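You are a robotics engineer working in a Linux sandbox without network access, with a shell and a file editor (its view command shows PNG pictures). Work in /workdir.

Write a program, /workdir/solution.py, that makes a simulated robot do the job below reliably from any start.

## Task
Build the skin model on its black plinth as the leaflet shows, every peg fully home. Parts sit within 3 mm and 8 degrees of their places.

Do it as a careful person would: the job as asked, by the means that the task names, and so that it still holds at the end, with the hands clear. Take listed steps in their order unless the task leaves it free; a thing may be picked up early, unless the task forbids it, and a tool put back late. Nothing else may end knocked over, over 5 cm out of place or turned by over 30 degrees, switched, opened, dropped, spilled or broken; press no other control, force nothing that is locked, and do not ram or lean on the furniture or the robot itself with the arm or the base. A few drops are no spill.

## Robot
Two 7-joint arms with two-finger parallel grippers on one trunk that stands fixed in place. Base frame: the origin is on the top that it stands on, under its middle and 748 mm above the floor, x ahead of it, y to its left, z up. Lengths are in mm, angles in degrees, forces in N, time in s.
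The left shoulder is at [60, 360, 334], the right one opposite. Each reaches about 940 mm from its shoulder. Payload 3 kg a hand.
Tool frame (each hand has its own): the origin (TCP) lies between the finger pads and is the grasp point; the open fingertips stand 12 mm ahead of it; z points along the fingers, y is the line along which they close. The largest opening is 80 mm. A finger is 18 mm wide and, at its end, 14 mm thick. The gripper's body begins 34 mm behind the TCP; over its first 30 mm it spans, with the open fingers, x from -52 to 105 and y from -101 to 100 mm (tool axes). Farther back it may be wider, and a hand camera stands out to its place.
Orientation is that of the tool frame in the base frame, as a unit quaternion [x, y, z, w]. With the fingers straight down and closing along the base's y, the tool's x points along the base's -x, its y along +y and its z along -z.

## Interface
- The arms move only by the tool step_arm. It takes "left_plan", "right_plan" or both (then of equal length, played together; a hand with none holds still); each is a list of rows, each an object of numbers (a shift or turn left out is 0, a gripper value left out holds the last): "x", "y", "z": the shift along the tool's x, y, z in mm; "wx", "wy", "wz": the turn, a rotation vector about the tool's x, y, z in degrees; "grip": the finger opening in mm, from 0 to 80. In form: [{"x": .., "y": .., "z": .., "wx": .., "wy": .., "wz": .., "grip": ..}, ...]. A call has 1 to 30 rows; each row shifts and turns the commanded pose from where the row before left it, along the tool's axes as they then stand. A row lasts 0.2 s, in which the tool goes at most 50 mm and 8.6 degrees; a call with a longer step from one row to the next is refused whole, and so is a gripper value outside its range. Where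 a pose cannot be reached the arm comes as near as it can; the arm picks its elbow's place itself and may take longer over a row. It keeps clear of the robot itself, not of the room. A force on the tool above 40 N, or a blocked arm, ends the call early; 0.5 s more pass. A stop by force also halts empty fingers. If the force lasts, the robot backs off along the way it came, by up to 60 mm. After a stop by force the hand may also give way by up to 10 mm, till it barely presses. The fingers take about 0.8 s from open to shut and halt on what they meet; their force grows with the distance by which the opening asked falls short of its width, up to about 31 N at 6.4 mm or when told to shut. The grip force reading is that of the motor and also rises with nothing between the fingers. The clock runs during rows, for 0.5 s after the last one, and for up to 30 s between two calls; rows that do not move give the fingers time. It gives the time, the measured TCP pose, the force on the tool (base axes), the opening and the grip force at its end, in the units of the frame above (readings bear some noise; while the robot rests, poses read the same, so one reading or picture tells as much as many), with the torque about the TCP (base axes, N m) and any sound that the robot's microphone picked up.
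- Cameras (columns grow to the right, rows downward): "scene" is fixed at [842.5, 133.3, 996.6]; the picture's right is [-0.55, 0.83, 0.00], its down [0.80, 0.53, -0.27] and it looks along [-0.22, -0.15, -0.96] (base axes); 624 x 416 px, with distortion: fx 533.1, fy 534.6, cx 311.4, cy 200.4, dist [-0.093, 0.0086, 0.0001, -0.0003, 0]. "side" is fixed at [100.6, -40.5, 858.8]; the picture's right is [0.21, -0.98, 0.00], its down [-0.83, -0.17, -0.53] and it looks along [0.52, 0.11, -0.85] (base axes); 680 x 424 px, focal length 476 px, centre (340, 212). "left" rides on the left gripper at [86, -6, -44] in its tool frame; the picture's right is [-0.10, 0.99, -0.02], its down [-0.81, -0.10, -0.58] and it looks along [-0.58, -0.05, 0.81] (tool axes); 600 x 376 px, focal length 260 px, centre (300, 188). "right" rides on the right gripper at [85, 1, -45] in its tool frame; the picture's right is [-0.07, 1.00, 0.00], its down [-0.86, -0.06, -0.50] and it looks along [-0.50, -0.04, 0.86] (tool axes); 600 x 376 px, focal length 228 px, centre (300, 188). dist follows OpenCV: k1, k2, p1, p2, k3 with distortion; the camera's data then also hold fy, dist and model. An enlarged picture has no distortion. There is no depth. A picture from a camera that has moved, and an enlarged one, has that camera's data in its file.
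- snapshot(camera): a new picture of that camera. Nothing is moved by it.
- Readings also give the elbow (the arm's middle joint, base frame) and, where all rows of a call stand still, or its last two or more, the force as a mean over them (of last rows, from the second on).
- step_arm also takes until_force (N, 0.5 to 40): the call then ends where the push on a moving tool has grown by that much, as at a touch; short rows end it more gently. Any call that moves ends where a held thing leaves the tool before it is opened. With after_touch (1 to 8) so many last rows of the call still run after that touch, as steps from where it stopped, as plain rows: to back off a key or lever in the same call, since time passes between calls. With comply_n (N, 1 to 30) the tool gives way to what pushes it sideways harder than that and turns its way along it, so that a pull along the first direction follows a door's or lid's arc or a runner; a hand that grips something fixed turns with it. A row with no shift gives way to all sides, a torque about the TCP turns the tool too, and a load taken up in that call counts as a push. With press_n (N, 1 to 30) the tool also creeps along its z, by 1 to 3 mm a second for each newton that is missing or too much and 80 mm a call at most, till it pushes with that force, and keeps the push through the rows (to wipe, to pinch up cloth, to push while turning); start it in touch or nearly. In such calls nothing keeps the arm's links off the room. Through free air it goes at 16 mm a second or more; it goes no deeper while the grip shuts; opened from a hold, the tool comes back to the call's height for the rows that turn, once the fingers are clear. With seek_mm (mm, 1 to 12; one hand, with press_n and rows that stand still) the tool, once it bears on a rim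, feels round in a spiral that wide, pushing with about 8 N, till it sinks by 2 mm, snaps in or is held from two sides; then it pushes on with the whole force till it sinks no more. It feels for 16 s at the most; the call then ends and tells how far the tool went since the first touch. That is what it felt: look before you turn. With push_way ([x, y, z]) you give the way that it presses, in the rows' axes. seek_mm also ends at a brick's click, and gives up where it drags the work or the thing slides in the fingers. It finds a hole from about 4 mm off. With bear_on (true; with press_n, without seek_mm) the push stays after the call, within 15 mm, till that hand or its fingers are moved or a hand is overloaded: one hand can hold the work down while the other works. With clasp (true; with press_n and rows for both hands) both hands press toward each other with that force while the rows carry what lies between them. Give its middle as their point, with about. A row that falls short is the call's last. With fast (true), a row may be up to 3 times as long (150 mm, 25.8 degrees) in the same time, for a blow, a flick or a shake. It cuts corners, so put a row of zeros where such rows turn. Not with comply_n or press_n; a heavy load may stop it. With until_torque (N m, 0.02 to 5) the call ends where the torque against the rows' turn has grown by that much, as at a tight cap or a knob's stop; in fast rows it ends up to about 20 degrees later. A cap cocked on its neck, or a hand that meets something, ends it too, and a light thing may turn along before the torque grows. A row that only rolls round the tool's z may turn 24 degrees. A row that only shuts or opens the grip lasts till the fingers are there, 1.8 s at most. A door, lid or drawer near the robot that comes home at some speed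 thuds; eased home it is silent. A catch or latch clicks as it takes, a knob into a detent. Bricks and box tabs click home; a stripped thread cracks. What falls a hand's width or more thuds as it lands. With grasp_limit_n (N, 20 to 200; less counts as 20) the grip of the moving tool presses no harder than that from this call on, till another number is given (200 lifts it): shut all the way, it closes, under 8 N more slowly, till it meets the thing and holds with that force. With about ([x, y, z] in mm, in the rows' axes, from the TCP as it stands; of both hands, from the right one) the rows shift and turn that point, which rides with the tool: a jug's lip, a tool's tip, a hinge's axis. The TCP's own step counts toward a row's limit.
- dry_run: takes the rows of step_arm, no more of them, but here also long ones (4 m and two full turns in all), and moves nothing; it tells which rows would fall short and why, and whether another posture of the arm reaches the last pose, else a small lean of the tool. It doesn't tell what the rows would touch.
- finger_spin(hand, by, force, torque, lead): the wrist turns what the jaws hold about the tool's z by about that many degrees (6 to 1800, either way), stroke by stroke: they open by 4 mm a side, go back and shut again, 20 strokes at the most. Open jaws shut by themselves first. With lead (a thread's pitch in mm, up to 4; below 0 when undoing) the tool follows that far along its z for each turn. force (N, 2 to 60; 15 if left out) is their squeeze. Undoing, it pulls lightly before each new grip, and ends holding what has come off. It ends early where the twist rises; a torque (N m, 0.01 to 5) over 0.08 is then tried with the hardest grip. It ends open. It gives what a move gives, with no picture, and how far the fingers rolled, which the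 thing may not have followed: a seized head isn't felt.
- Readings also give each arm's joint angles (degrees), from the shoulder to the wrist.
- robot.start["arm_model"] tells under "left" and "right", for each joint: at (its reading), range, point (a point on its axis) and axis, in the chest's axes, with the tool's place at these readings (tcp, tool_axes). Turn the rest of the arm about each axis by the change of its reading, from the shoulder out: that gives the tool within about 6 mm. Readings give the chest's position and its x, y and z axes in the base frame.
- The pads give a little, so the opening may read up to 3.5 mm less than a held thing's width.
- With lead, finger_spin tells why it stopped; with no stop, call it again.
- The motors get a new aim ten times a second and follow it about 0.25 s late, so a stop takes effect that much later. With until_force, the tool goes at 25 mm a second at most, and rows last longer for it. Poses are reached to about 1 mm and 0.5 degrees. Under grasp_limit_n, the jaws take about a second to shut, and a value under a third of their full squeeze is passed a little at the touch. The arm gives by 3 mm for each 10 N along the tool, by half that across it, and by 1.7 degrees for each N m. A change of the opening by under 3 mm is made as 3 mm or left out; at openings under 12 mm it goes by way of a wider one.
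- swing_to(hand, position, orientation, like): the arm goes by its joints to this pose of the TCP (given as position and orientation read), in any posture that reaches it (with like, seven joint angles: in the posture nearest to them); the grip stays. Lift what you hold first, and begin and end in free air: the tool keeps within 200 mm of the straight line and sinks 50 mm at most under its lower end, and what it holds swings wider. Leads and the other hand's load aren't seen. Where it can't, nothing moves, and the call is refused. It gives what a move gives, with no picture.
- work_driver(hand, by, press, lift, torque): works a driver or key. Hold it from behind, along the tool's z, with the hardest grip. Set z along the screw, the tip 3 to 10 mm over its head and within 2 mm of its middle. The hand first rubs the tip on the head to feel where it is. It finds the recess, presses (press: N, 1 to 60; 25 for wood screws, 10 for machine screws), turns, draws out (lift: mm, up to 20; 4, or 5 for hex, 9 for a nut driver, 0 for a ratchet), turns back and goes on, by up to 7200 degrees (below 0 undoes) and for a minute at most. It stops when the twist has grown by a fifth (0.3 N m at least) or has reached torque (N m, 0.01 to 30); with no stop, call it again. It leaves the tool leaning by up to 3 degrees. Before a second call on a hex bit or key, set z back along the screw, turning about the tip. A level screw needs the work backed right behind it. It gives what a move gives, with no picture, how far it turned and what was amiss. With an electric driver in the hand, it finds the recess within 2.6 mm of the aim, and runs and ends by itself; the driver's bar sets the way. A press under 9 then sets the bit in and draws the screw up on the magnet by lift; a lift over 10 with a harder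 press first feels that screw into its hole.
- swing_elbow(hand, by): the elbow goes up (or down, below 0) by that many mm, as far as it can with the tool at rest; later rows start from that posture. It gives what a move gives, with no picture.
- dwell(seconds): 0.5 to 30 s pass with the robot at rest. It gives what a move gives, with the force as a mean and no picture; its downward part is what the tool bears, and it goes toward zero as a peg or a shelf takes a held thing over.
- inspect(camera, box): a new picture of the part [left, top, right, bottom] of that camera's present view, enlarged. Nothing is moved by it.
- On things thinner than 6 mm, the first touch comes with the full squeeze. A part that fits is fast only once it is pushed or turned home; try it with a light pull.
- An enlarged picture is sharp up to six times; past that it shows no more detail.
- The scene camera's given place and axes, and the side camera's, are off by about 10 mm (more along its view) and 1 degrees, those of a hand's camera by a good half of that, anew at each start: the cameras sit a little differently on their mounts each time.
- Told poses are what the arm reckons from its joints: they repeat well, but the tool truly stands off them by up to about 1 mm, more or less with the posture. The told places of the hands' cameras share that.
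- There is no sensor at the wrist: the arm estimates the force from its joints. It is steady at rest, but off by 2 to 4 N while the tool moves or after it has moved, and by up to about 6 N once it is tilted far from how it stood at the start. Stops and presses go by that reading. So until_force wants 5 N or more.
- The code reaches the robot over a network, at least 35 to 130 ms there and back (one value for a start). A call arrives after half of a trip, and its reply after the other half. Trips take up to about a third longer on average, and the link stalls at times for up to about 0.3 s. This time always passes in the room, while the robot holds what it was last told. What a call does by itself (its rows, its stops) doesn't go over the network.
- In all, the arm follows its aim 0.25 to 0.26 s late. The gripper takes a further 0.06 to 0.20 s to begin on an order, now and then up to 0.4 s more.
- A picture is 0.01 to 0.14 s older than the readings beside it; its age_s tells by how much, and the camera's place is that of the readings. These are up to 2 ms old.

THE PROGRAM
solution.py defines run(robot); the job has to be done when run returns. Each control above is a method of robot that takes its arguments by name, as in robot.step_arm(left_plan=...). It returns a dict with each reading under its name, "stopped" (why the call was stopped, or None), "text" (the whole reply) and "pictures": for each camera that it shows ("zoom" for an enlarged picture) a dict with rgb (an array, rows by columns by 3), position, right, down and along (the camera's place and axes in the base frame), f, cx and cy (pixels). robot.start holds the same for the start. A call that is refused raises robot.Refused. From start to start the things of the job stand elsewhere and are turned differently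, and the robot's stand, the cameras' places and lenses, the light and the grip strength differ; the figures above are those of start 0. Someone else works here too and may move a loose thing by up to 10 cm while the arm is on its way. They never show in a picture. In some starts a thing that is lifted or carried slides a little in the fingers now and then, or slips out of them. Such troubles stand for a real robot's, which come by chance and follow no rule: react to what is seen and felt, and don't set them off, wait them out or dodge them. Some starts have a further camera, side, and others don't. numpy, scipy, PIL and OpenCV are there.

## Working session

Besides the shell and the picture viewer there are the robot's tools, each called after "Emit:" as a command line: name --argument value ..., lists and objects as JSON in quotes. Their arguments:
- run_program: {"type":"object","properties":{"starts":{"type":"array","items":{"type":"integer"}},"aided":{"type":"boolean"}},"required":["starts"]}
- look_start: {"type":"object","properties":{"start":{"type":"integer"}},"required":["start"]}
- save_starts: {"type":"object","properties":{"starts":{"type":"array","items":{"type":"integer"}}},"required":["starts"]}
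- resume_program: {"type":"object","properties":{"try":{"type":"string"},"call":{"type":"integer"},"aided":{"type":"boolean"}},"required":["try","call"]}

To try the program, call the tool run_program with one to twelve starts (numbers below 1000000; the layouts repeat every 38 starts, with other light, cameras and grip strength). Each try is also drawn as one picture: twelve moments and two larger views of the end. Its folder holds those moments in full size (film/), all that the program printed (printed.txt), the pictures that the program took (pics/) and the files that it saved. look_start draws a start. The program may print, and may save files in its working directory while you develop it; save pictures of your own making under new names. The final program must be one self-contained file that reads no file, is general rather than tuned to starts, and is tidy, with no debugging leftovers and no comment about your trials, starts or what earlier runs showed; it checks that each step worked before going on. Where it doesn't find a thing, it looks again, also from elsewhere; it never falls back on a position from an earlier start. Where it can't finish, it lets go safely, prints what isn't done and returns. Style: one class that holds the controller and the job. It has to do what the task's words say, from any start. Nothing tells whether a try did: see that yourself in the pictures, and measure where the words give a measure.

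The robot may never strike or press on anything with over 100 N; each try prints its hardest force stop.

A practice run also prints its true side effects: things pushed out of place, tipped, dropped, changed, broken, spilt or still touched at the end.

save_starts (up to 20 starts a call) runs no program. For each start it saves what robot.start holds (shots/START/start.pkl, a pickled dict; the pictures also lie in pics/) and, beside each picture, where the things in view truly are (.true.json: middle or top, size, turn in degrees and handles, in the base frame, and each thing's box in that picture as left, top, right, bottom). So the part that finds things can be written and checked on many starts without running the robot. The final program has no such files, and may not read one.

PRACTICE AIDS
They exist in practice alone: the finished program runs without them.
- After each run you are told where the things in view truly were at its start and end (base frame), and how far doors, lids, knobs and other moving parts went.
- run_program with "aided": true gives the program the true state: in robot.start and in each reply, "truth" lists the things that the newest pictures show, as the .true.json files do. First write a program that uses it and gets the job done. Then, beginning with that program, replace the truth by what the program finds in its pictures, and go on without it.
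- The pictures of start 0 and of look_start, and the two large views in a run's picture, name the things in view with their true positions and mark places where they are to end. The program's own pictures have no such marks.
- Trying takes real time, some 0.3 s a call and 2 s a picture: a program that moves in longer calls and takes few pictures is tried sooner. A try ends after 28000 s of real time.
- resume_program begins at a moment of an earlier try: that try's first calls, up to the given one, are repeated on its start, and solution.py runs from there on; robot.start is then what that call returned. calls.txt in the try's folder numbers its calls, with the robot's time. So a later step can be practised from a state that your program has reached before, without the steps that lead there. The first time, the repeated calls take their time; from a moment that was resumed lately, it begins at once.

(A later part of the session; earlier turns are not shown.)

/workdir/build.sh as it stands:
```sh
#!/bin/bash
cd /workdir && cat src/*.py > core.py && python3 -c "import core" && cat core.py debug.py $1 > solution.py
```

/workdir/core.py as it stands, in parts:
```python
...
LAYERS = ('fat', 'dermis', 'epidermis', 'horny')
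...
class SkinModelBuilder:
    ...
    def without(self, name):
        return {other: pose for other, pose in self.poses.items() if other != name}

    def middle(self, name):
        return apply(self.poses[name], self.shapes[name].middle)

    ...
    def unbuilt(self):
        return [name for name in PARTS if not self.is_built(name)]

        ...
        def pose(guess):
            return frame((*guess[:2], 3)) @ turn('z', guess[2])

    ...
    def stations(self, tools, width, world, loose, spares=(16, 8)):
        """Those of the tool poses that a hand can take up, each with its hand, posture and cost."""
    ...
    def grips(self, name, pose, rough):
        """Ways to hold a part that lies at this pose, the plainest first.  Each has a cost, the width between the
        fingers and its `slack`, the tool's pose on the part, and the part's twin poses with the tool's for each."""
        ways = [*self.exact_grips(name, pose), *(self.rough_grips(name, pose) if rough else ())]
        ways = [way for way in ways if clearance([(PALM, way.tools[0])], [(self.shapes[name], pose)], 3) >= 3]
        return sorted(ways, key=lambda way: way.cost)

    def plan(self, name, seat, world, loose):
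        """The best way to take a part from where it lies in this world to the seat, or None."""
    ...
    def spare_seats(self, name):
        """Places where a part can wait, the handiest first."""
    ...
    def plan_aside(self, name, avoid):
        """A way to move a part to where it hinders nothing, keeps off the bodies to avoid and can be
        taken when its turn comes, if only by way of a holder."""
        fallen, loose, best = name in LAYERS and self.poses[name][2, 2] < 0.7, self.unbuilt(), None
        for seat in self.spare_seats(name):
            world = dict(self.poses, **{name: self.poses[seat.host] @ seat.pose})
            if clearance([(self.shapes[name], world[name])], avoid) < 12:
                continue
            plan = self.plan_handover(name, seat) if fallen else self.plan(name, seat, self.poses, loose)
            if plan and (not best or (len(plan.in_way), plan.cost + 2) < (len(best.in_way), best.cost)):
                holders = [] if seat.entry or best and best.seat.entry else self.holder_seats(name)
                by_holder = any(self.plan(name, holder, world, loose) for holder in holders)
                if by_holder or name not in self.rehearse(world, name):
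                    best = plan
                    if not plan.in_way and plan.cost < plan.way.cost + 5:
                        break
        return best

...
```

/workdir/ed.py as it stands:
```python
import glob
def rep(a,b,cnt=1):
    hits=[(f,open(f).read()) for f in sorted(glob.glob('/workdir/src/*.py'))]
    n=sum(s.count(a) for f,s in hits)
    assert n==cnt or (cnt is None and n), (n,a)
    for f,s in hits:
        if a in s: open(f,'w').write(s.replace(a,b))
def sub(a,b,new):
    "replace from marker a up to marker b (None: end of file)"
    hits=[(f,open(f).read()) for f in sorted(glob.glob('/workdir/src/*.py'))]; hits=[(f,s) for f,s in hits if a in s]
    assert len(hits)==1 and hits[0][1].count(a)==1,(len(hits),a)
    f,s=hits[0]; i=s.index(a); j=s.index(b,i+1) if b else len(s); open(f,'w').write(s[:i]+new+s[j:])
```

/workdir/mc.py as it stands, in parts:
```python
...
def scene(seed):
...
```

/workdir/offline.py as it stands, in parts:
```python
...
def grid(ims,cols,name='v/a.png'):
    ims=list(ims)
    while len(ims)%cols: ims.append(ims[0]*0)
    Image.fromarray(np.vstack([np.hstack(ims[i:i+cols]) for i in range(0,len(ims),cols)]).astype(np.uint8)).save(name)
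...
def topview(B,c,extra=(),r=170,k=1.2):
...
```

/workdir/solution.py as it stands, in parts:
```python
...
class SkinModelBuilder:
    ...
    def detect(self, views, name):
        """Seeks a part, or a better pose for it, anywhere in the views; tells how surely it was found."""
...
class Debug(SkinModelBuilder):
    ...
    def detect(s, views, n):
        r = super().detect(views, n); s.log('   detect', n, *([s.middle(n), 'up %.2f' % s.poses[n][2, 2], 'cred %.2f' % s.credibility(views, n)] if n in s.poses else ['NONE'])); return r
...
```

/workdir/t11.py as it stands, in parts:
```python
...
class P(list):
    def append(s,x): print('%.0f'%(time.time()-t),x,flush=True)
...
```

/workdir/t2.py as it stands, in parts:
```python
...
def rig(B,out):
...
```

```bash
cd /workdir; grep "passed its limit" runs/0[12]*/dbg.txt | sed -E 's/stopped in row ([0-9]+) \([a-z]+ hand\): the force on the tool passed its limit/r\1/; s/ +/ /g; s/runs.//; s/.dbg.txt//' | cut -c1-120; sed -n 20,40p runs/028_start70/calls.txt | head -3; grep -n "limit" runs/025_start29/calls.txt | head
```

```text
016_start16:1119 563 #139 stop left r19 at 4 [ 529.5 -134.4 168.3] [ 0.3 -1.1 -3.2]
018_start0: 902 196 #39 stop left r8 at 40 [352.4 189.8 20.7] [-1.5 -1.2 0. ]
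018_start15:1019 347 #58 stop right r2 at 40 [470.8 -65. 23. ] [-1.3 -2.1 0.6]
018_start19:1092 338 #66 stop right r5 at 40 [660.5 14.2 31.8] [ 1.3 -2. 1. ]
018_start19:1225 434 #83 stop left r9 at 40 [677. -2.9 31.5] [0.6 0.6 1.5]
019_start12: 812 203 #39 stop right r6 at 40 [383.4 -93.9 25.6] [0. 0.1 0.4]
028_start70: 511 98 #19 stop right r6 at 40 [ 348.8 -133. 22.5] [ 0.2 -1. 0.2]
20 22.9 s snapshot
21 24.8 s swing_to
22 24.9 s snapshot
```

```bash
cd /workdir
nohup python3 mc.py $(seq 300 2 380) > /tmp/o0 2>&1 &
nohup python3 mc.py $(seq 301 2 381) > /tmp/o1 2>&1 &
tail -2 solution.py
```

```text
        import resource; b.log('end', resource.getrusage(0).ru_maxrss >> 10, 'MB', int(_time.process_time()), 'cpu'); _pickle.dump((b.meta, b.marks), open('meta.pkl', 'wb'))
ROUNDS = 10
```

Emit:
run_program --starts '[39,41,46,49,51,55,59,61]'

```text
start 39: the program ran to its end; ended at 905 s after 629 calls; force stops 0; side effects: none; picture: runs/029_start39/film.png
truly, at the start (base frame, mm): fat layer middle [499.0, -304.0, 17.0], turned 78.0 degrees; dermis block middle [677.0, 81.0, 34.0], turned -89.0 degrees; epidermis layer middle [429.0, 57.0, 13.0], turned -89.0 degrees; horny layer middle [484.0, 46.0, 10.0], turned -93.0 degrees; artery loop middle [649.0, 274.0, 35.0], turned -5.0 degrees; vein loop middle [584.0, 419.0, 28.0], turned -64.0 degrees; sweat gland middle [601.0, 204.0, 42.0], turned 46.0 degrees; nerve ending middle [592.0, 240.0, 30.0], turned 106.0 degrees; hair follicle middle [651.0, 401.0, 31.0], turned -143.0 degrees; oil gland middle [426.0, 385.0, 0.0], turned 151.0 degrees; hair shaft middle [459.0, 240.0, 48.0], turned 87.0 degrees; model plinth middle [575.0, 42.0, 14.0], turned 87.0 degrees; skin model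 board middle [537.0, 43.0, 15.0], turned 87.0 degrees; red lead middle [463.0, 584.0, -3.0]; red plug middle [545.0, 648.0, 0.0], turned -15.0 degrees
truly, at the end (base frame, mm): fat layer middle [575.0, 42.0, 36.0], turned 88.0 degrees; dermis block middle [561.0, 43.0, 78.0], turned 87.0 degrees; epidermis layer middle [561.0, 44.0, 115.0], turned 87.0 degrees; horny layer middle [559.0, 5.0, 127.0], turned 87.0 degrees; artery loop middle [585.0, -50.0, 68.0], turned -93.0 degrees; vein loop middle [587.0, -2.0, 68.0], turned -93.0 degrees; sweat gland middle [591.0, 95.0, 75.0], turned 32.0 degrees; nerve ending middle [593.0, 136.0, 63.0], turned 89.0 degrees; hair follicle middle [589.0, 49.0, 72.0], turned 160.0 degrees; oil gland middle [589.0, 49.0, 87.0], turned 141.0 degrees; hair shaft middle [590.0, 48.0, 126.0], turned 54.0 degrees; yellow plug middle [396.0, -564.0, 0.0], turned -13.0 degrees; black plug middle [339.0, -555.0, 0.0], turned -172.0 degrees; red lead middle [463.0, 584.0, -3.0]; blue lead middle [339.0, 597.0, -3.0]; yellow plug middle [466.0, -618.0, 0.0], turned -113.0 degrees
Looking again, as the horny layer is no longer where it was.
The skin model is built.

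start 41: the program ran to its end; ended at 975 s after 665 calls; force stops 0; side effects: none; picture: runs/029_start41/film.png
truly, at the start (base frame, mm): fat layer middle [427.0, -337.0, 19.0], turned -45.0 degrees; dermis block middle [524.0, -189.0, 36.0], turned -169.0 degrees; epidermis layer middle [345.0, -4.0, 14.0], turned 87.0 degrees; horny layer middle [409.0, 16.0, 10.0], turned -78.0 degrees; artery loop middle [653.0, 142.0, 29.0], turned -94.0 degrees; vein loop middle [627.0, 292.0, 37.0], turned -162.0 degrees; sweat gland middle [627.0, 140.0, 43.0], turned -107.0 degrees; nerve ending middle [621.0, 214.0, 31.0], turned 161.0 degrees; hair follicle middle [466.0, 246.0, 40.0], turned 61.0 degrees; oil gland middle [355.0, 327.0, 5.0], turned 22.0 degrees; hair shaft middle [414.0, 201.0, 50.0], turned 85.0 degrees; model plinth middle [522.0, -7.0, 15.0], turned 85.0 degrees; skin model board middle [483.0, -3.0, 16.0], turned 85.0 degrees; red lead middle [428.0, 522.0, -3.0]; skin model leaflet middle [190.0, -13.0, 127.0], turned 90.0 degrees
truly, at the end (base frame, mm): fat layer middle [522.0, -7.0, 38.0], turned 85.0 degrees; dermis block middle [507.0, -5.0, 81.0], turned 85.0 degrees; epidermis layer middle [507.0, -6.0, 118.0], turned 85.0 degrees; horny layer middle [504.0, -45.0, 131.0], turned 85.0 degrees; artery loop middle [527.0, -101.0, 70.0], turned -96.0 degrees; vein loop middle [532.0, -52.0, 70.0], turned 85.0 degrees; sweat gland middle [541.0, 46.0, 77.0], turned -131.0 degrees; nerve ending middle [545.0, 88.0, 65.0], turned 126.0 degrees; hair follicle middle [537.0, -1.0, 74.0], turned 57.0 degrees; oil gland middle [537.0, -1.0, 90.0], turned -21.0 degrees; hair shaft middle [537.0, -1.0, 130.0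], turned 43.0 degrees; yellow lead middle [412.0, -539.0, -3.0]; red lead middle [428.0, 522.0, -3.0]; blue plug middle [365.0, 614.0, 1.0], turned -54.0 degrees; red plug middle [416.0, 630.0, 1.0], turned -38.0 degrees; yellow plug middle [293.0, -558.0, 1.0], turned 176.0 degrees
Looking again, as the fat layer slipped out of the fingers.
The skin model is built.

start 46: the program ran to its end; ended at 937 s after 638 calls; force stops 0; side effects: none; picture: runs/029_start46/film.png
truly, at the start (base frame, mm): fat layer middle [605.0, -221.0, 23.0], turned -117.0 degrees; dermis block middle [545.0, -99.0, 39.0], turned -154.0 degrees; epidermis layer middle [383.0, 38.0, 18.0], turned 89.0 degrees; horny layer middle [474.0, 108.0, 14.0], turned 101.0 degrees; artery loop middle [640.0, 26.0, 41.0], turned -45.0 degrees; vein loop middle [564.0, 492.0, 3.0], turned -26.0 degrees; sweat gland middle [522.0, 411.0, 47.0], turned -70.0 degrees; nerve ending middle [523.0, 315.0, 35.0], turned -42.0 degrees; hair follicle middle [595.0, 320.0, 44.0], turned -73.0 degrees; oil gland middle [319.0, 350.0, 5.0], turned 180.0 degrees; hair shaft middle [411.0, 286.0, 53.0], turned 95.0 degrees; model plinth middle [556.0, 103.0, 19.0], turned 95.0 degrees; skin model board middle [517.0, 100.0, 20.0], turned 95.0 degrees; red lead middle [427.0, 623.0, 1.0]; blue lead middle [257.0, 540.0, 1.0]
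truly, at the end (base frame, mm): fat layer middle [556.0, 103.0, 41.0], turned 95.0 degrees; dermis block middle [542.0, 102.0, 84.0], turned 95.0 degrees; epidermis layer middle [542.0, 102.0, 121.0], turned 95.0 degrees; horny layer middle [546.0, 63.0, 134.0], turned 95.0 degrees; artery loop middle [579.0, 12.0, 74.0], turned -85.0 degrees; vein loop middle [574.0, 61.0, 74.0], turned 96.0 degrees; sweat gland middle [565.0, 158.0, 80.0], turned -114.0 degrees; nerve ending middle [561.0, 200.0, 68.0], turned -73.0 degrees; hair follicle middle [570.0, 112.0, 77.0], turned -107.0 degrees; oil gland middle [569.0, 112.0, 93.0], turned 88.0 degrees; hair shaft middle [569.0, 112.0, 133.0], turned 25.0 degrees; black plug middle [463.0, -570.0, 5.0], turned -126.0 degrees; black lead middle [379.0, -483.0, 1.0]; yellow lead middle [435.0, -474.0, 3.0]; black plug middle [318.0, -586.0, 5.0], turned -49.0 degrees; yellow plug middle [501.0, -548.0, 5.0], turned -137.0 degrees
Looking again, as the hair shaft slipped out of the fingers.
The skin model is built.

start 49: the program ran to its end; ended at 714 s after 528 calls; force stops 0; side effects: none; picture: runs/029_start49/film.png
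truly, at the start (base frame, mm): fat layer middle [514.0, -295.0, 22.0], turned -129.0 degrees; dermis block middle [559.0, -175.0, 38.0], turned -4.0 degrees; epidermis layer middle [439.0, 24.0, 17.0], turned -85.0 degrees; horny layer middle [414.0, 231.0, 14.0], turned -92.0 degrees; artery loop middle [692.0, 25.0, 31.0], turned 57.0 degrees; vein loop middle [496.0, 294.0, 39.0], turned -107.0 degrees; sweat gland middle [686.0, 255.0, 38.0], turned 14.0 degrees; nerve ending middle [495.0, 235.0, 33.0], turned -116.0 degrees; hair follicle middle [499.0, 389.0, 7.0], turned -4.0 degrees; oil gland middle [605.0, 387.0, 5.0], turned -97.0 degrees; hair shaft middle [450.0, 201.0, 51.0], turned -130.0 degrees; model plinth middle [580.0, 20.0, 18.0], turned 93.0 degrees; skin model board middle [542.0, 19.0, 19.0], turned 93.0 degrees; red lead middle [414.0, 531.0, 1.0]; skin model leaflet middle [230.0, 87.0, 131.0], turned 102.0 degrees; red plug middle [431.0, 637.0, 5.0], turned -51.0 degrees
truly, at the end (base frame, mm): fat layer middle [580.0, 20.0, 39.0], turned 93.0 degrees; dermis block middle [566.0, 20.0, 80.0], turned 93.0 degrees; epidermis layer middle [566.0, 20.0, 116.0], turned 93.0 degrees; horny layer middle [568.0, -18.0, 127.0], turned 92.0 degrees; artery loop middle [597.0, -68.0, 70.0], turned 92.0 degrees; vein loop middle [595.0, -21.0, 70.0], turned -87.0 degrees; sweat gland middle [591.0, 72.0, 77.0], turned -15.0 degrees; nerve ending middle [589.0, 112.0, 65.0], turned -148.0 degrees; hair follicle middle [593.0, 28.0, 74.0], turned 134.0 degrees; oil gland middle [594.0, 28.0, 89.0], turned -157.0 degrees; hair shaft middle [593.0, 28.0, 126.0], turned -152.0 degrees; red lead middle [414.0, 531.0, 1.0]; black lead middle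 [391.0, -536.0, 1.0]; yellow lead middle [461.0, -527.0, 1.0]; red plug middle [387.0, 635.0, 5.0], turned -35.0 degrees; red plug middle [431.0, 637.0, 5.0], turned -51.0 degrees
The skin model is built.

start 51: the program ran to its end; ended at 927 s after 611 calls; force stops 0; side effects: none; picture: runs/029_start51/film.png
truly, at the start (base frame, mm): fat layer middle [493.0, -350.0, 23.0], turned -176.0 degrees; dermis block middle [533.0, -207.0, 41.0], turned 22.0 degrees; epidermis layer middle [376.0, -30.0, 19.0], turned -98.0 degrees; horny layer middle [442.0, -16.0, 16.0], turned -85.0 degrees; artery loop middle [629.0, 62.0, 42.0], turned -104.0 degrees; vein loop middle [455.0, 337.0, 34.0], turned -86.0 degrees; sweat gland middle [602.0, 150.0, 48.0], turned -41.0 degrees; nerve ending middle [634.0, 251.0, 36.0], turned -116.0 degrees; hair follicle middle [365.0, 338.0, 38.0], turned 160.0 degrees; oil gland middle [550.0, 360.0, 7.0], turned 158.0 degrees; hair shaft middle [381.0, 194.0, 54.0], turned -119.0 degrees; model plinth middle [525.0, -18.0, 20.0], turned 89.0 degrees; skin model board middle [486.0, -17.0, 21.0], turned 89.0 degrees; red lead middle [393.0, 503.0, 3.0]; blue lead middle [371.0, 489.0, 4.0]; red plug middle [417.0, 608.0, 7.0], turned -15.0 degrees
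truly, at the end (base frame, mm): fat layer middle [525.0, -17.0, 43.0], turned 89.0 degrees; dermis block middle [510.0, -17.0, 85.0], turned 89.0 degrees; epidermis layer middle [510.0, -17.0, 122.0], turned 89.0 degrees; horny layer middle [509.0, -56.0, 134.0], turned 89.0 degrees; artery loop middle [536.0, -110.0, 75.0], turned -92.0 degrees; vein loop middle [537.0, -61.0, 75.0], turned -91.0 degrees; sweat gland middle [539.0, 36.0, 81.0], turned -61.0 degrees; nerve ending middle [540.0, 78.0, 69.0], turned -125.0 degrees; hair follicle middle [539.0, -10.0, 78.0], turned 53.0 degrees; oil gland middle [539.0, -9.0, 94.0], turned 82.0 degrees; hair shaft middle [539.0, -10.0, 133.0], turned -143.0 degrees; black lead middle [367.0, -550.0, 5.0]; yellow lead middle [394.0, -573.0, 3.0]; blue plug middle [395.0, 602.0, 7.0], turned -39.0 degrees; red lead middle [393.0, 503.0, 3.0]; red plug middle [417.0, 608.0, 7.0], turned -15.0 degrees
Looking again, as the horny layer is no longer where it was.
The skin model is built.

start 55: the program ran to its end; ended at 717 s after 506 calls; force stops 0; side effects: none; picture: runs/029_start55/film.png
truly, at the start (base frame, mm): fat layer middle [584.0, -329.0, 21.0], turned 101.0 degrees; dermis block middle [663.0, 91.0, 37.0], turned -90.0 degrees; epidermis layer middle [417.0, 4.0, 15.0], turned -88.0 degrees; horny layer middle [445.0, -222.0, 12.0], turned 141.0 degrees; artery loop middle [657.0, -80.0, 38.0], turned -16.0 degrees; vein loop middle [465.0, 365.0, 30.0], turned -49.0 degrees; sweat gland middle [548.0, 169.0, 45.0], turned 2.0 degrees; nerve ending middle [478.0, 147.0, 32.0], turned -119.0 degrees; hair follicle middle [396.0, 276.0, 42.0], turned 49.0 degrees; oil gland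 middle [416.0, 375.0, 2.0], turned -112.0 degrees; hair shaft middle [432.0, 202.0, 50.0], turned -84.0 degrees; model plinth middle [569.0, -12.0, 16.0], turned 88.0 degrees; skin model board middle [530.0, -10.0, 17.0], turned 88.0 degrees; red lead middle [444.0, 511.0, -2.0]; skin model leaflet middle [213.0, 89.0, 128.0], turned 93.0 degrees; blue lead middle [342.0, 484.0, -2.0]
truly, at the end (base frame, mm): fat layer middle [570.0, -11.0, 39.0], turned 88.0 degrees; dermis block middle [555.0, -11.0, 82.0], turned 88.0 degrees; epidermis layer middle [555.0, -11.0, 119.0], turned 88.0 degrees; horny layer middle [554.0, -51.0, 131.0], turned 88.0 degrees; artery loop middle [580.0, -105.0, 71.0], turned -93.0 degrees; vein loop middle [582.0, -56.0, 71.0], turned -92.0 degrees; sweat gland middle [585.0, 42.0, 78.0], turned -21.0 degrees; nerve ending middle [587.0, 85.0, 66.0], turned -140.0 degrees; hair follicle middle [584.0, -4.0, 75.0], turned 56.0 degrees; oil gland middle [584.0, -4.0, 91.0], turned -100.0 degrees; hair shaft middle [584.0, -5.0, 130.0], turned -133.0 degrees; blue plug middle [398.0, 583.0, 2.0], turned -171.0 degrees; yellow lead middle [375.0, -565.0, -1.0]; red lead middle [444.0, 511.0, -2.0]; red plug middle [426.0, 617.0, 2.0], turned -49.0 degrees; blue lead middle [342.0, 484.0, -2.0]
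The skin model is built.

start 59: the program ran to its end; ended at 844 s after 582 calls; force stops 0; side effects: none; picture: runs/029_start59/film.png
truly, at the start (base frame, mm): fat layer middle [548.0, -284.0, 19.0], turned -168.0 degrees; dermis block middle [506.0, -198.0, 34.0], turned 176.0 degrees; epidermis layer middle [378.0, -7.0, 13.0], turned 105.0 degrees; horny layer middle [456.0, -14.0, 10.0], turned 110.0 degrees; artery loop middle [650.0, -19.0, 35.0], turned -103.0 degrees; vein loop middle [554.0, 368.0, 28.0], turned -154.0 degrees; sweat gland middle [543.0, 252.0, 42.0], turned 87.0 degrees; nerve ending middle [627.0, 208.0, 30.0], turned -19.0 degrees; hair follicle middle [475.0, 251.0, 39.0], turned 59.0 degrees; oil gland middle [410.0, 293.0, 9.0], turned 31.0 degrees; hair shaft middle [441.0, 188.0, 48.0], turned 32.0 degrees; red lead middle [436.0, 518.0, -2.0]; model plinth middle [555.0, -5.0, 14.0], turned 87.0 degrees; skin model board middle [518.0, -3.0, 15.0], turned 87.0 degrees; blue plug middle [374.0, 591.0, 1.0], turned 146.0 degrees; red plug middle [462.0, 622.0, 1.0], turned -52.0 degrees
truly, at the end (base frame, mm): fat layer middle [555.0, -5.0, 36.0], turned 87.0 degrees; dermis block middle [541.0, -4.0, 77.0], turned 87.0 degrees; epidermis layer middle [541.0, -4.0, 113.0], turned 88.0 degrees; horny layer middle [539.0, -42.0, 125.0], turned 88.0 degrees; artery loop middle [564.0, -95.0, 67.0], turned -93.0 degrees; vein loop middle [567.0, -48.0, 67.0], turned 88.0 degrees; sweat gland middle [571.0, 46.0, 74.0], turned 88.0 degrees; nerve ending middle [572.0, 87.0, 62.0], turned -36.0 degrees; hair follicle middle [569.0, 2.0, 71.0], turned 43.0 degrees; oil gland middle [569.0,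 2.0, 86.0], turned -29.0 degrees; hair shaft middle [569.0, 2.0, 124.0], turned 3.0 degrees; blue plug middle [374.0, 591.0, 1.0], turned 146.0 degrees; yellow plug middle [369.0, -593.0, 1.0], turned 157.0 degrees; red lead middle [436.0, 518.0, -2.0]; red plug middle [418.0, 624.0, 1.0], turned -52.0 degrees; yellow lead middle [466.0, -518.0, -2.0]
Looking again, as the horny layer is no longer where it was.
The skin model is built.

start 61: the program ran to its end; ended at 831 s after 583 calls; force stops 0; side effects: none; picture: runs/029_start61/film.png
truly, at the start (base frame, mm): fat layer middle [546.0, -410.0, 15.0], turned 153.0 degrees; dermis block middle [527.0, -259.0, 31.0], turned -4.0 degrees; epidermis layer middle [396.0, 21.0, 10.0], turned 88.0 degrees; horny layer middle [448.0, -83.0, 7.0], turned -97.0 degrees; artery loop middle [640.0, 188.0, 32.0], turned 24.0 degrees; vein loop middle [645.0, 77.0, 32.0], turned -166.0 degrees; sweat gland middle [464.0, 77.0, 39.0], turned 68.0 degrees; nerve ending middle [667.0, 13.0, 19.0], turned -14.0 degrees; hair follicle middle [639.0, 250.0, 28.0], turned 155.0 degrees; oil gland middle [471.0, 211.0, 5.0], turned -116.0 degrees; hair shaft middle [432.0, 112.0, 45.0], turned -165.0 degrees; model plinth middle [553.0, -81.0, 11.0], turned 89.0 degrees; skin model board middle [515.0, -81.0, 12.0], turned 89.0 degrees; red lead middle [418.0, 438.0, -6.0]; blue lead middle [365.0, 428.0, -5.0]; skin model leaflet middle [204.0, 2.0, 123.0], turned 97.0 degrees
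truly, at the end (base frame, mm): fat layer middle [554.0, -81.0, 33.0], turned 89.0 degrees; dermis block middle [540.0, -81.0, 75.0], turned 89.0 degrees; epidermis layer middle [540.0, -81.0, 112.0], turned 89.0 degrees; horny layer middle [539.0, -119.0, 124.0], turned 89.0 degrees; artery loop middle [566.0, -172.0, 65.0], turned -91.0 degrees; vein loop middle [567.0, -124.0, 65.0], turned -91.0 degrees; sweat gland middle [568.0, -29.0, 71.0], turned 47.0 degrees; nerve ending middle [568.0, 12.0, 59.0], turned -16.0 degrees; hair follicle middle [567.0, -74.0, 68.0], turned 112.0 degrees; oil gland middle [568.0, -74.0, 84.0], turned 135.0 degrees; hair shaft middle [567.0, -74.0, 123.0], turned 157.0 degrees; red plug middle [397.0, 544.0, -3.0], turned -58.0 degrees; blue plug middle [365.0, 537.0, -3.0], turned 166.0 degrees; red plug middle [441.0, 543.0, -3.0], turned -56.0 degrees; blue plug middle [309.0, 503.0, -3.0], turned -145.0 degrees; black lead middle [340.0, -608.0, -6.0]
Looking again, as the horny layer is no longer where it was.
The skin model is built.
```

```bash
cd /workdir; cat /tmp/o0 /tmp/o1 | wc -l; cat /tmp/o0 /tmp/o1 | grep -v "OK c" | cut -c1-230; pgrep -f mc.py; grep -h "SETBACK\|NO VIEW\|SHIFT" runs/02[89]*/dbg.txt | cut -c11-100 | sed -E 's/ +/ /g'
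```

```text
7
304 hair up0 18s FAIL room
305 dermis up0 851s PUSH dermis l [ 16. 127.] off0 z7; FAIL room
14155
14156
#26 SETBACK the horny layer is no longer where it was
#66 SETBACK the nerve ending does not lie at the fingers
#102 SETBACK the oil gland slipped out of the fingers [503. 321. 48.] [ 400. -540. 330.]
#122 SETBACK there is no way to carry the oil gland
#26 SETBACK the horny layer is no longer where it was
#31 SETBACK the horny layer is no longer where it was
#30 SETBACK the fat layer slipped out of the fingers [400. 540. 330.] [ 436. -246. 109.]
#116 SETBACK the hair shaft slipped out of the fingers [452. 237. 126.] [ 400. -540. 330.
#24 SETBACK the horny layer is no longer where it was
#151 SETBACK the horny layer is no longer where it was
#21 SETBACK the horny layer is no longer where it was
```

```bash
cd /workdir; cat /tmp/o0 /tmp/o1 | cut -c1-200; ps -o pid,etime,time,rss,cmd -p 14155,14156 | cut -c1-80; uptime; grep -h "end.*MB" runs/029*/dbg.txt
```

```text
300 nerve up0 5s OK c8
302 follicle up-0 2s OK c7
304 hair up0 18s FAIL room
306 epidermis up0 47s epidermis l>R; OK c5
301 sweat up-0 35s PUSH sweat l [-39.   1.] off0 z2; follicle l; OK c8
303 oil up1 4s OK c5
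305 dermis up0 851s PUSH dermis l [ 16. 127.] off0 z7; FAIL room
  PID     ELAPSED     TIME   RSS CMD
 18:13:49 up 1 day,  2:47,  0 users,  load average: 2.02, 2.75, 4.05
1612  905 #202 end 546 MB 244 cpu
1665  975 #208 end 545 MB 231 cpu
1644  937 #201 end 590 MB 248 cpu
1370  714 #164 end 485 MB 170 cpu
1648  926 #193 end 532 MB 247 cpu
1331  717 #164 end 489 MB 160 cpu
1556  843 #195 end 564 MB 213 cpu
1455  830 #185 end 547 MB 174 cpu
```

```bash
cd /workdir; pkill -f mc.py; sed -n 170,194p src/10_geometry.py; sed -n 1,58p src/10_geometry.py; cat > a.py <<'E'
from mc import *
import cProfile,pstats,signal
B,n,s=scene(305); out=[]; rig(B,out)
def h(*a): raise KeyboardInterrupt
signal.signal(signal.SIGALRM,h); signal.alarm(100)
P=cProfile.Profile()
try: P.runcall(B.set_aside,n)
except KeyboardInterrupt: pass
pstats.Stats(P).sort_stats('cumtime').print_stats(22)
E
python3 a.py | sed -E 's/\/[^ ]*\///' | cut -c1-110 | tail -26
```

```text
def clearance(these, those, enough=30):
    """The least distance between two lists of (shape, pose); it is not followed beyond `enough`."""
    def balls(bodies):
        return np.reshape([[*apply(pose, shape.middle), shape.radius] for shape, pose in bodies], (-1, 4))

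    least, a, b = enough, balls(these)[:, None], balls(those)
    gaps = np.linalg.norm((a - b)[..., :3], axis=2) - (a + b)[..., 3]
    for i, j in np.argwhere(gaps < enough):
        for (shape, pose), (other, place) in (these[i], those[j]), (those[j], these[i]):
            points = apply(inverse(pose) @ place, other.skin)
            points = points[(abs(points - shape.middle) < shape.size / 2 + max(least, 0)).all(1)]
            if len(points):
                least = min(least, depth_outside(shape, points).min())
    return least


def crossing(shape, points, rays, margin):
    """How far along the rays from the points each piece of the shape, grown by the margin, begins and ends."""
    slopes = rays @ shape.planes[:, :3].T + 1e-12
    hits = (margin - shape.planes[:, 3] - points @ shape.planes[:, :3].T) / slopes
    return (np.maximum.reduceat(np.where(slopes < 0, hits, 0), shape.starts, axis=1),
            np.minimum.reduceat(np.where(slopes > 0, hits, np.inf), shape.starts, axis=1))


"""Builds the skin model on its plinth, in the order that the leaflet gives.

The hand cameras are calibrated on the board.  Every part is found by its colour and outline and
located by fitting its shape to the edges in several pictures.  One hand sets each part while the
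other watches.  Lengths are in mm, angles in degrees, poses are 4 x 4 matrices in the base frame.
"""
import contextlib
import itertools
from types import SimpleNamespace as Record

import cv2
import numpy as np
from numpy.linalg import inv as inverse
from scipy import ndimage
from scipy.spatial import ConvexHull
from scipy.spatial.transform import Rotation


# ---------------------------------------------------------------- poses

def frame(position=(0, 0, 0), rotation=np.eye(3)):
    pose = np.eye(4)
    pose[:3, :3], pose[:3, 3] = rotation, position
    return pose


def turn(axis, degrees):
    axis = np.eye(3)['xyz'.index(axis)] if isinstance(axis, str) else axis
    return frame(rotation=cv2.Rodrigues(axis * np.radians(degrees))[0])


def apply(pose, points):
    return np.asarray(points, float) @ pose[:3, :3].T + pose[:3, 3]


def raised(pose, height):
    return frame((0, 0, height)) @ pose


def unit(vectors):
    return vectors / np.maximum(np.linalg.norm(vectors, axis=-1, keepdims=True), 1e-9)


def rotation_between(a, b):
    """The rotation vector (base axes, radians) that turns pose a into pose b."""
    return Rotation.from_matrix(b[..., :3, :3] @ np.swapaxes(a[..., :3, :3], -1, -2)).as_rotvec()


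def separation(a, b):
    """Distance and angle between two poses."""
    return np.linalg.norm(a[:3, 3] - b[:3, 3]), np.degrees(np.linalg.norm(rotation_between(a, b)))


def nudged(pose, step, pivot):
    """The pose shifted by step[:3] and turned about the pivot by the rotation vector step[3:]."""
    rotation = cv2.Rodrigues(np.array(step[3:], float))[0]
    return frame(pivot + step[:3] - rotation @ pivot, rotation) @ pose


   ncalls  tottime  percall  cumtime  percall filename:lineno(function)
       32    0.046    0.001  194.636    6.082 core.py:1508(plan_handover)
        1    0.000    0.000  100.001  100.001 {built-in method builtins.next}
        1    0.000    0.000  100.001  100.001 core.py:1648(ways_out)
        1    0.001    0.001  100.001  100.001 core.py:1527(plan_aside)
     3568    0.214    0.000   92.782    0.026 core.py:1334(stations)
    13341    9.822    0.001   78.842    0.006 core.py:288(reach)
     6671    0.181    0.000   57.258    0.009 core.py:310(postures)
   298461    7.103    0.000   26.674    0.000 core.py:44(rotation_between)
   305720   10.715    0.000   18.435    0.000 core.py:276(forward)
    65208    3.578    0.000   13.351    0.000 core.py:171(clearance)
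   283804    4.668    0.000   12.633    0.000 numeric.py:1556(cross)
   298461    4.319    0.000    8.592    0.000 numeric.py:2373(isclose)
   851413    2.010    0.000    7.183    0.000 numeric.py:1482(moveaxis)
     6112    0.054    0.000    5.804    0.001 core.py:1328(elbow_room)
   293495    3.668    0.000    5.698    0.000 _linalg.py:1689(svd)
     3568    0.252    0.000    5.099    0.001 core.py:1304(crowding)
  1704171    2.766    0.000    4.343    0.000 numeric.py:1420(normalize_axis_tuple)
   280155    1.686    0.000    3.849    0.000 _linalg.py:382(solve)
  1197314    0.369    0.000    3.673    0.000 einsumfunc.py:1057(einsum)
       33    0.000    0.000    3.587    0.109 core.py:1470(spare_seats)
       33    0.375    0.011    3.587    0.109 core.py:1440(table_seats)
  1195191    1.324    0.000    3.584    0.000 fromnumeric.py:89(_wrapreduction_any_all)
```

```bash
cd /workdir; cat > a.py <<'E'
from ed import *
rep('''        fallen, loose, best = name in LAYERS and self.poses[name][2, 2] < 0.7, self.unbuilt(), None
        for seat in self.spare_seats(name):
''','''        pose, loose, best = self.poses[name], self.unbuilt(), None
        fallen = name in LAYERS and pose[2, 2] < 0.7
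        pick_costs = [way.cost + pick.cost for way in self.grips(name, pose, rough=pose[2, 2] < 0.98)
                      for pick in self.stations(way.tools, way.width, self.without(name), loose)]
        for seat in self.spare_seats(name) if pick_costs else ():
''')
rep('''                    if not plan.in_way and plan.cost < plan.way.cost + 5:''','''                    if plan.cost < max(plan.way.cost + 5, min(pick_costs) + 3):''')
E
python3 a.py; ./build.sh /tmp/x.py; awk 'length>120' core.py
S=$(python3 -c "print(*[s for s in range(400,560) if 1<=s%11<=7])"); echo $S | tr ' ' '\n' | timeout 560 xargs -P2 -n4 timeout 300 python3 mc.py > /tmp/m1 2>&1; wc -l /tmp/m1; grep -v "OK c" /tmp/m1 | cut -c1-200
```

```text
69 /tmp/m1
444 sweat up-0 8s PUSH sweat l [-6. 26.] off0 z2; FAIL room
454 nerve up0 24s PUSH nerve l [-3. 27.] off0 z5; PUSH nerve l [-2. 15.] off0 z2; PUSH nerve l [-2. 15.] off0 z5; FAIL room
474 vein up-0 37s FAIL room
509 nerve up0 63s epidermis r; PUSH horny l [ -6. 203.] off0 z10; PUSH nerve l [-15.  22.] off0 z2; horny l; FAIL room
```

```bash
cd /workdir; pkill -f mc.py; cat > a.py <<'E'
from ed import *
rep('''if plan.cost < max(plan.way.cost + 5, min(pick_costs) + 3):''','''if plan.in_way <= plan.pick.in_way and plan.cost < max(plan.way.cost + 5, min(pick_costs) + 3):''')
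E
python3 a.py; ./build.sh /tmp/x.py; awk 'length>120' core.py; cat > a.py <<'E'
from mc import *
ims=[]
for seed in (304,444,454,474,509,305):
    B,n,s=scene(seed); ims.append(topview(B,B.middle(n),r=190,k=1)); print(seed,n,s,B.middle(n).round())
grid(ims,3)
E
python3 a.py
```

```text
304 hair 60 [565. 211.   7.]
444 sweat 53 [556. 255.   7.]
454 nerve 26 [324. 144.  -3.]
474 vein 17 [496. 263.   8.]
509 nerve 101 [349. 142.   6.]
305 dermis 20 [671. 113.  11.]
```

View /workdir/v/a.png

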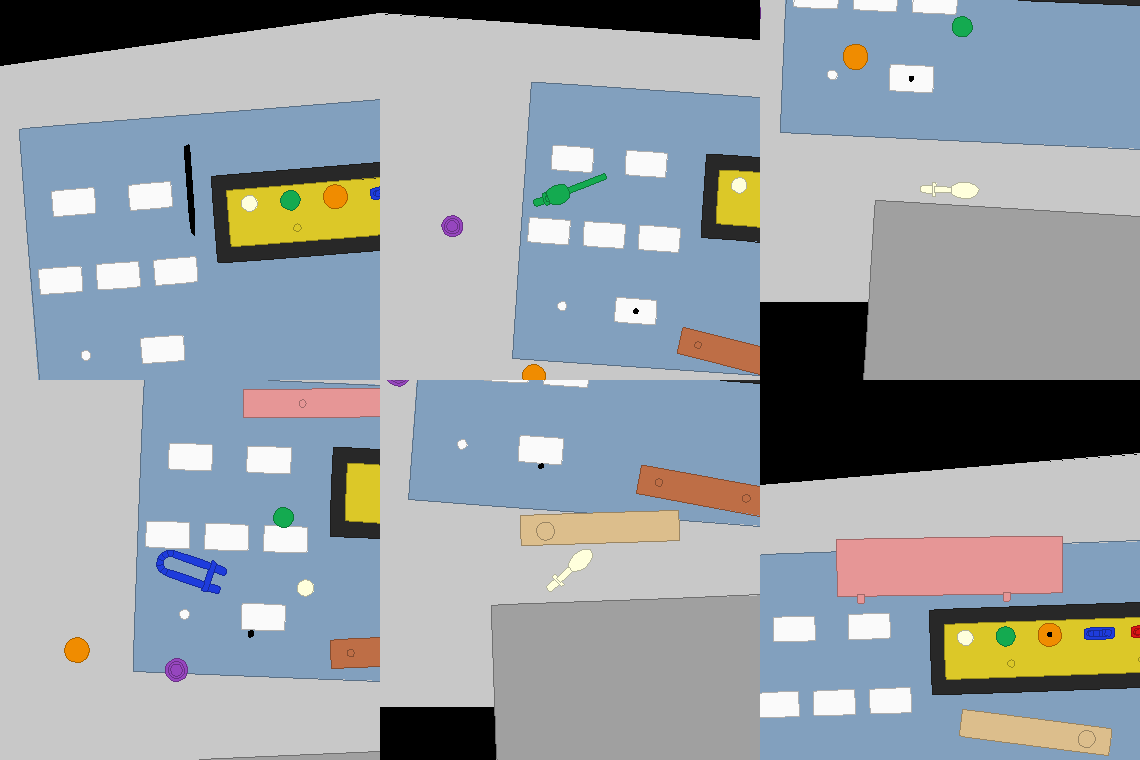

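```bash
cd /workdir && ls && wc -l src/*.py && cat build.sh && ls runs 2>/dev/null | tail -3; ps aux | grep -c python
```

```text
__pycache__
a.py
ba.py
bench.py
bshow.py
build.sh
clean.py
col.py
core.py
d.sh
debug.py
dev.py
ed.py
mc.py
mkb.py
mont.py
offline.py
par.sh
pics
rect.py
runs
shots
show.py
solution.py
src
start0
t.py
t10.py
t11.py
t12.py
t13.py
t14.py
t2.py
t3.py
t4.py
t5.py
t6.py
t7.py
t8.py
t9.py
tr.py
v
w
why.py
   237 src/10_geometry.py
    98 src/20_arm.py
   249 src/30_pictures.py
    47 src/35_parts.py
   111 src/40_class.py
   413 src/50_seeing.py
   145 src/60_moving.py
   400 src/70_planning.py
   368 src/80_job.py
  2068 total
#!/bin/bash
cd /workdir && cat src/*.py > core.py && python3 -c "import core" && cat core.py debug.py $1 > solution.py
029_start55
029_start59
029_start61
2
```

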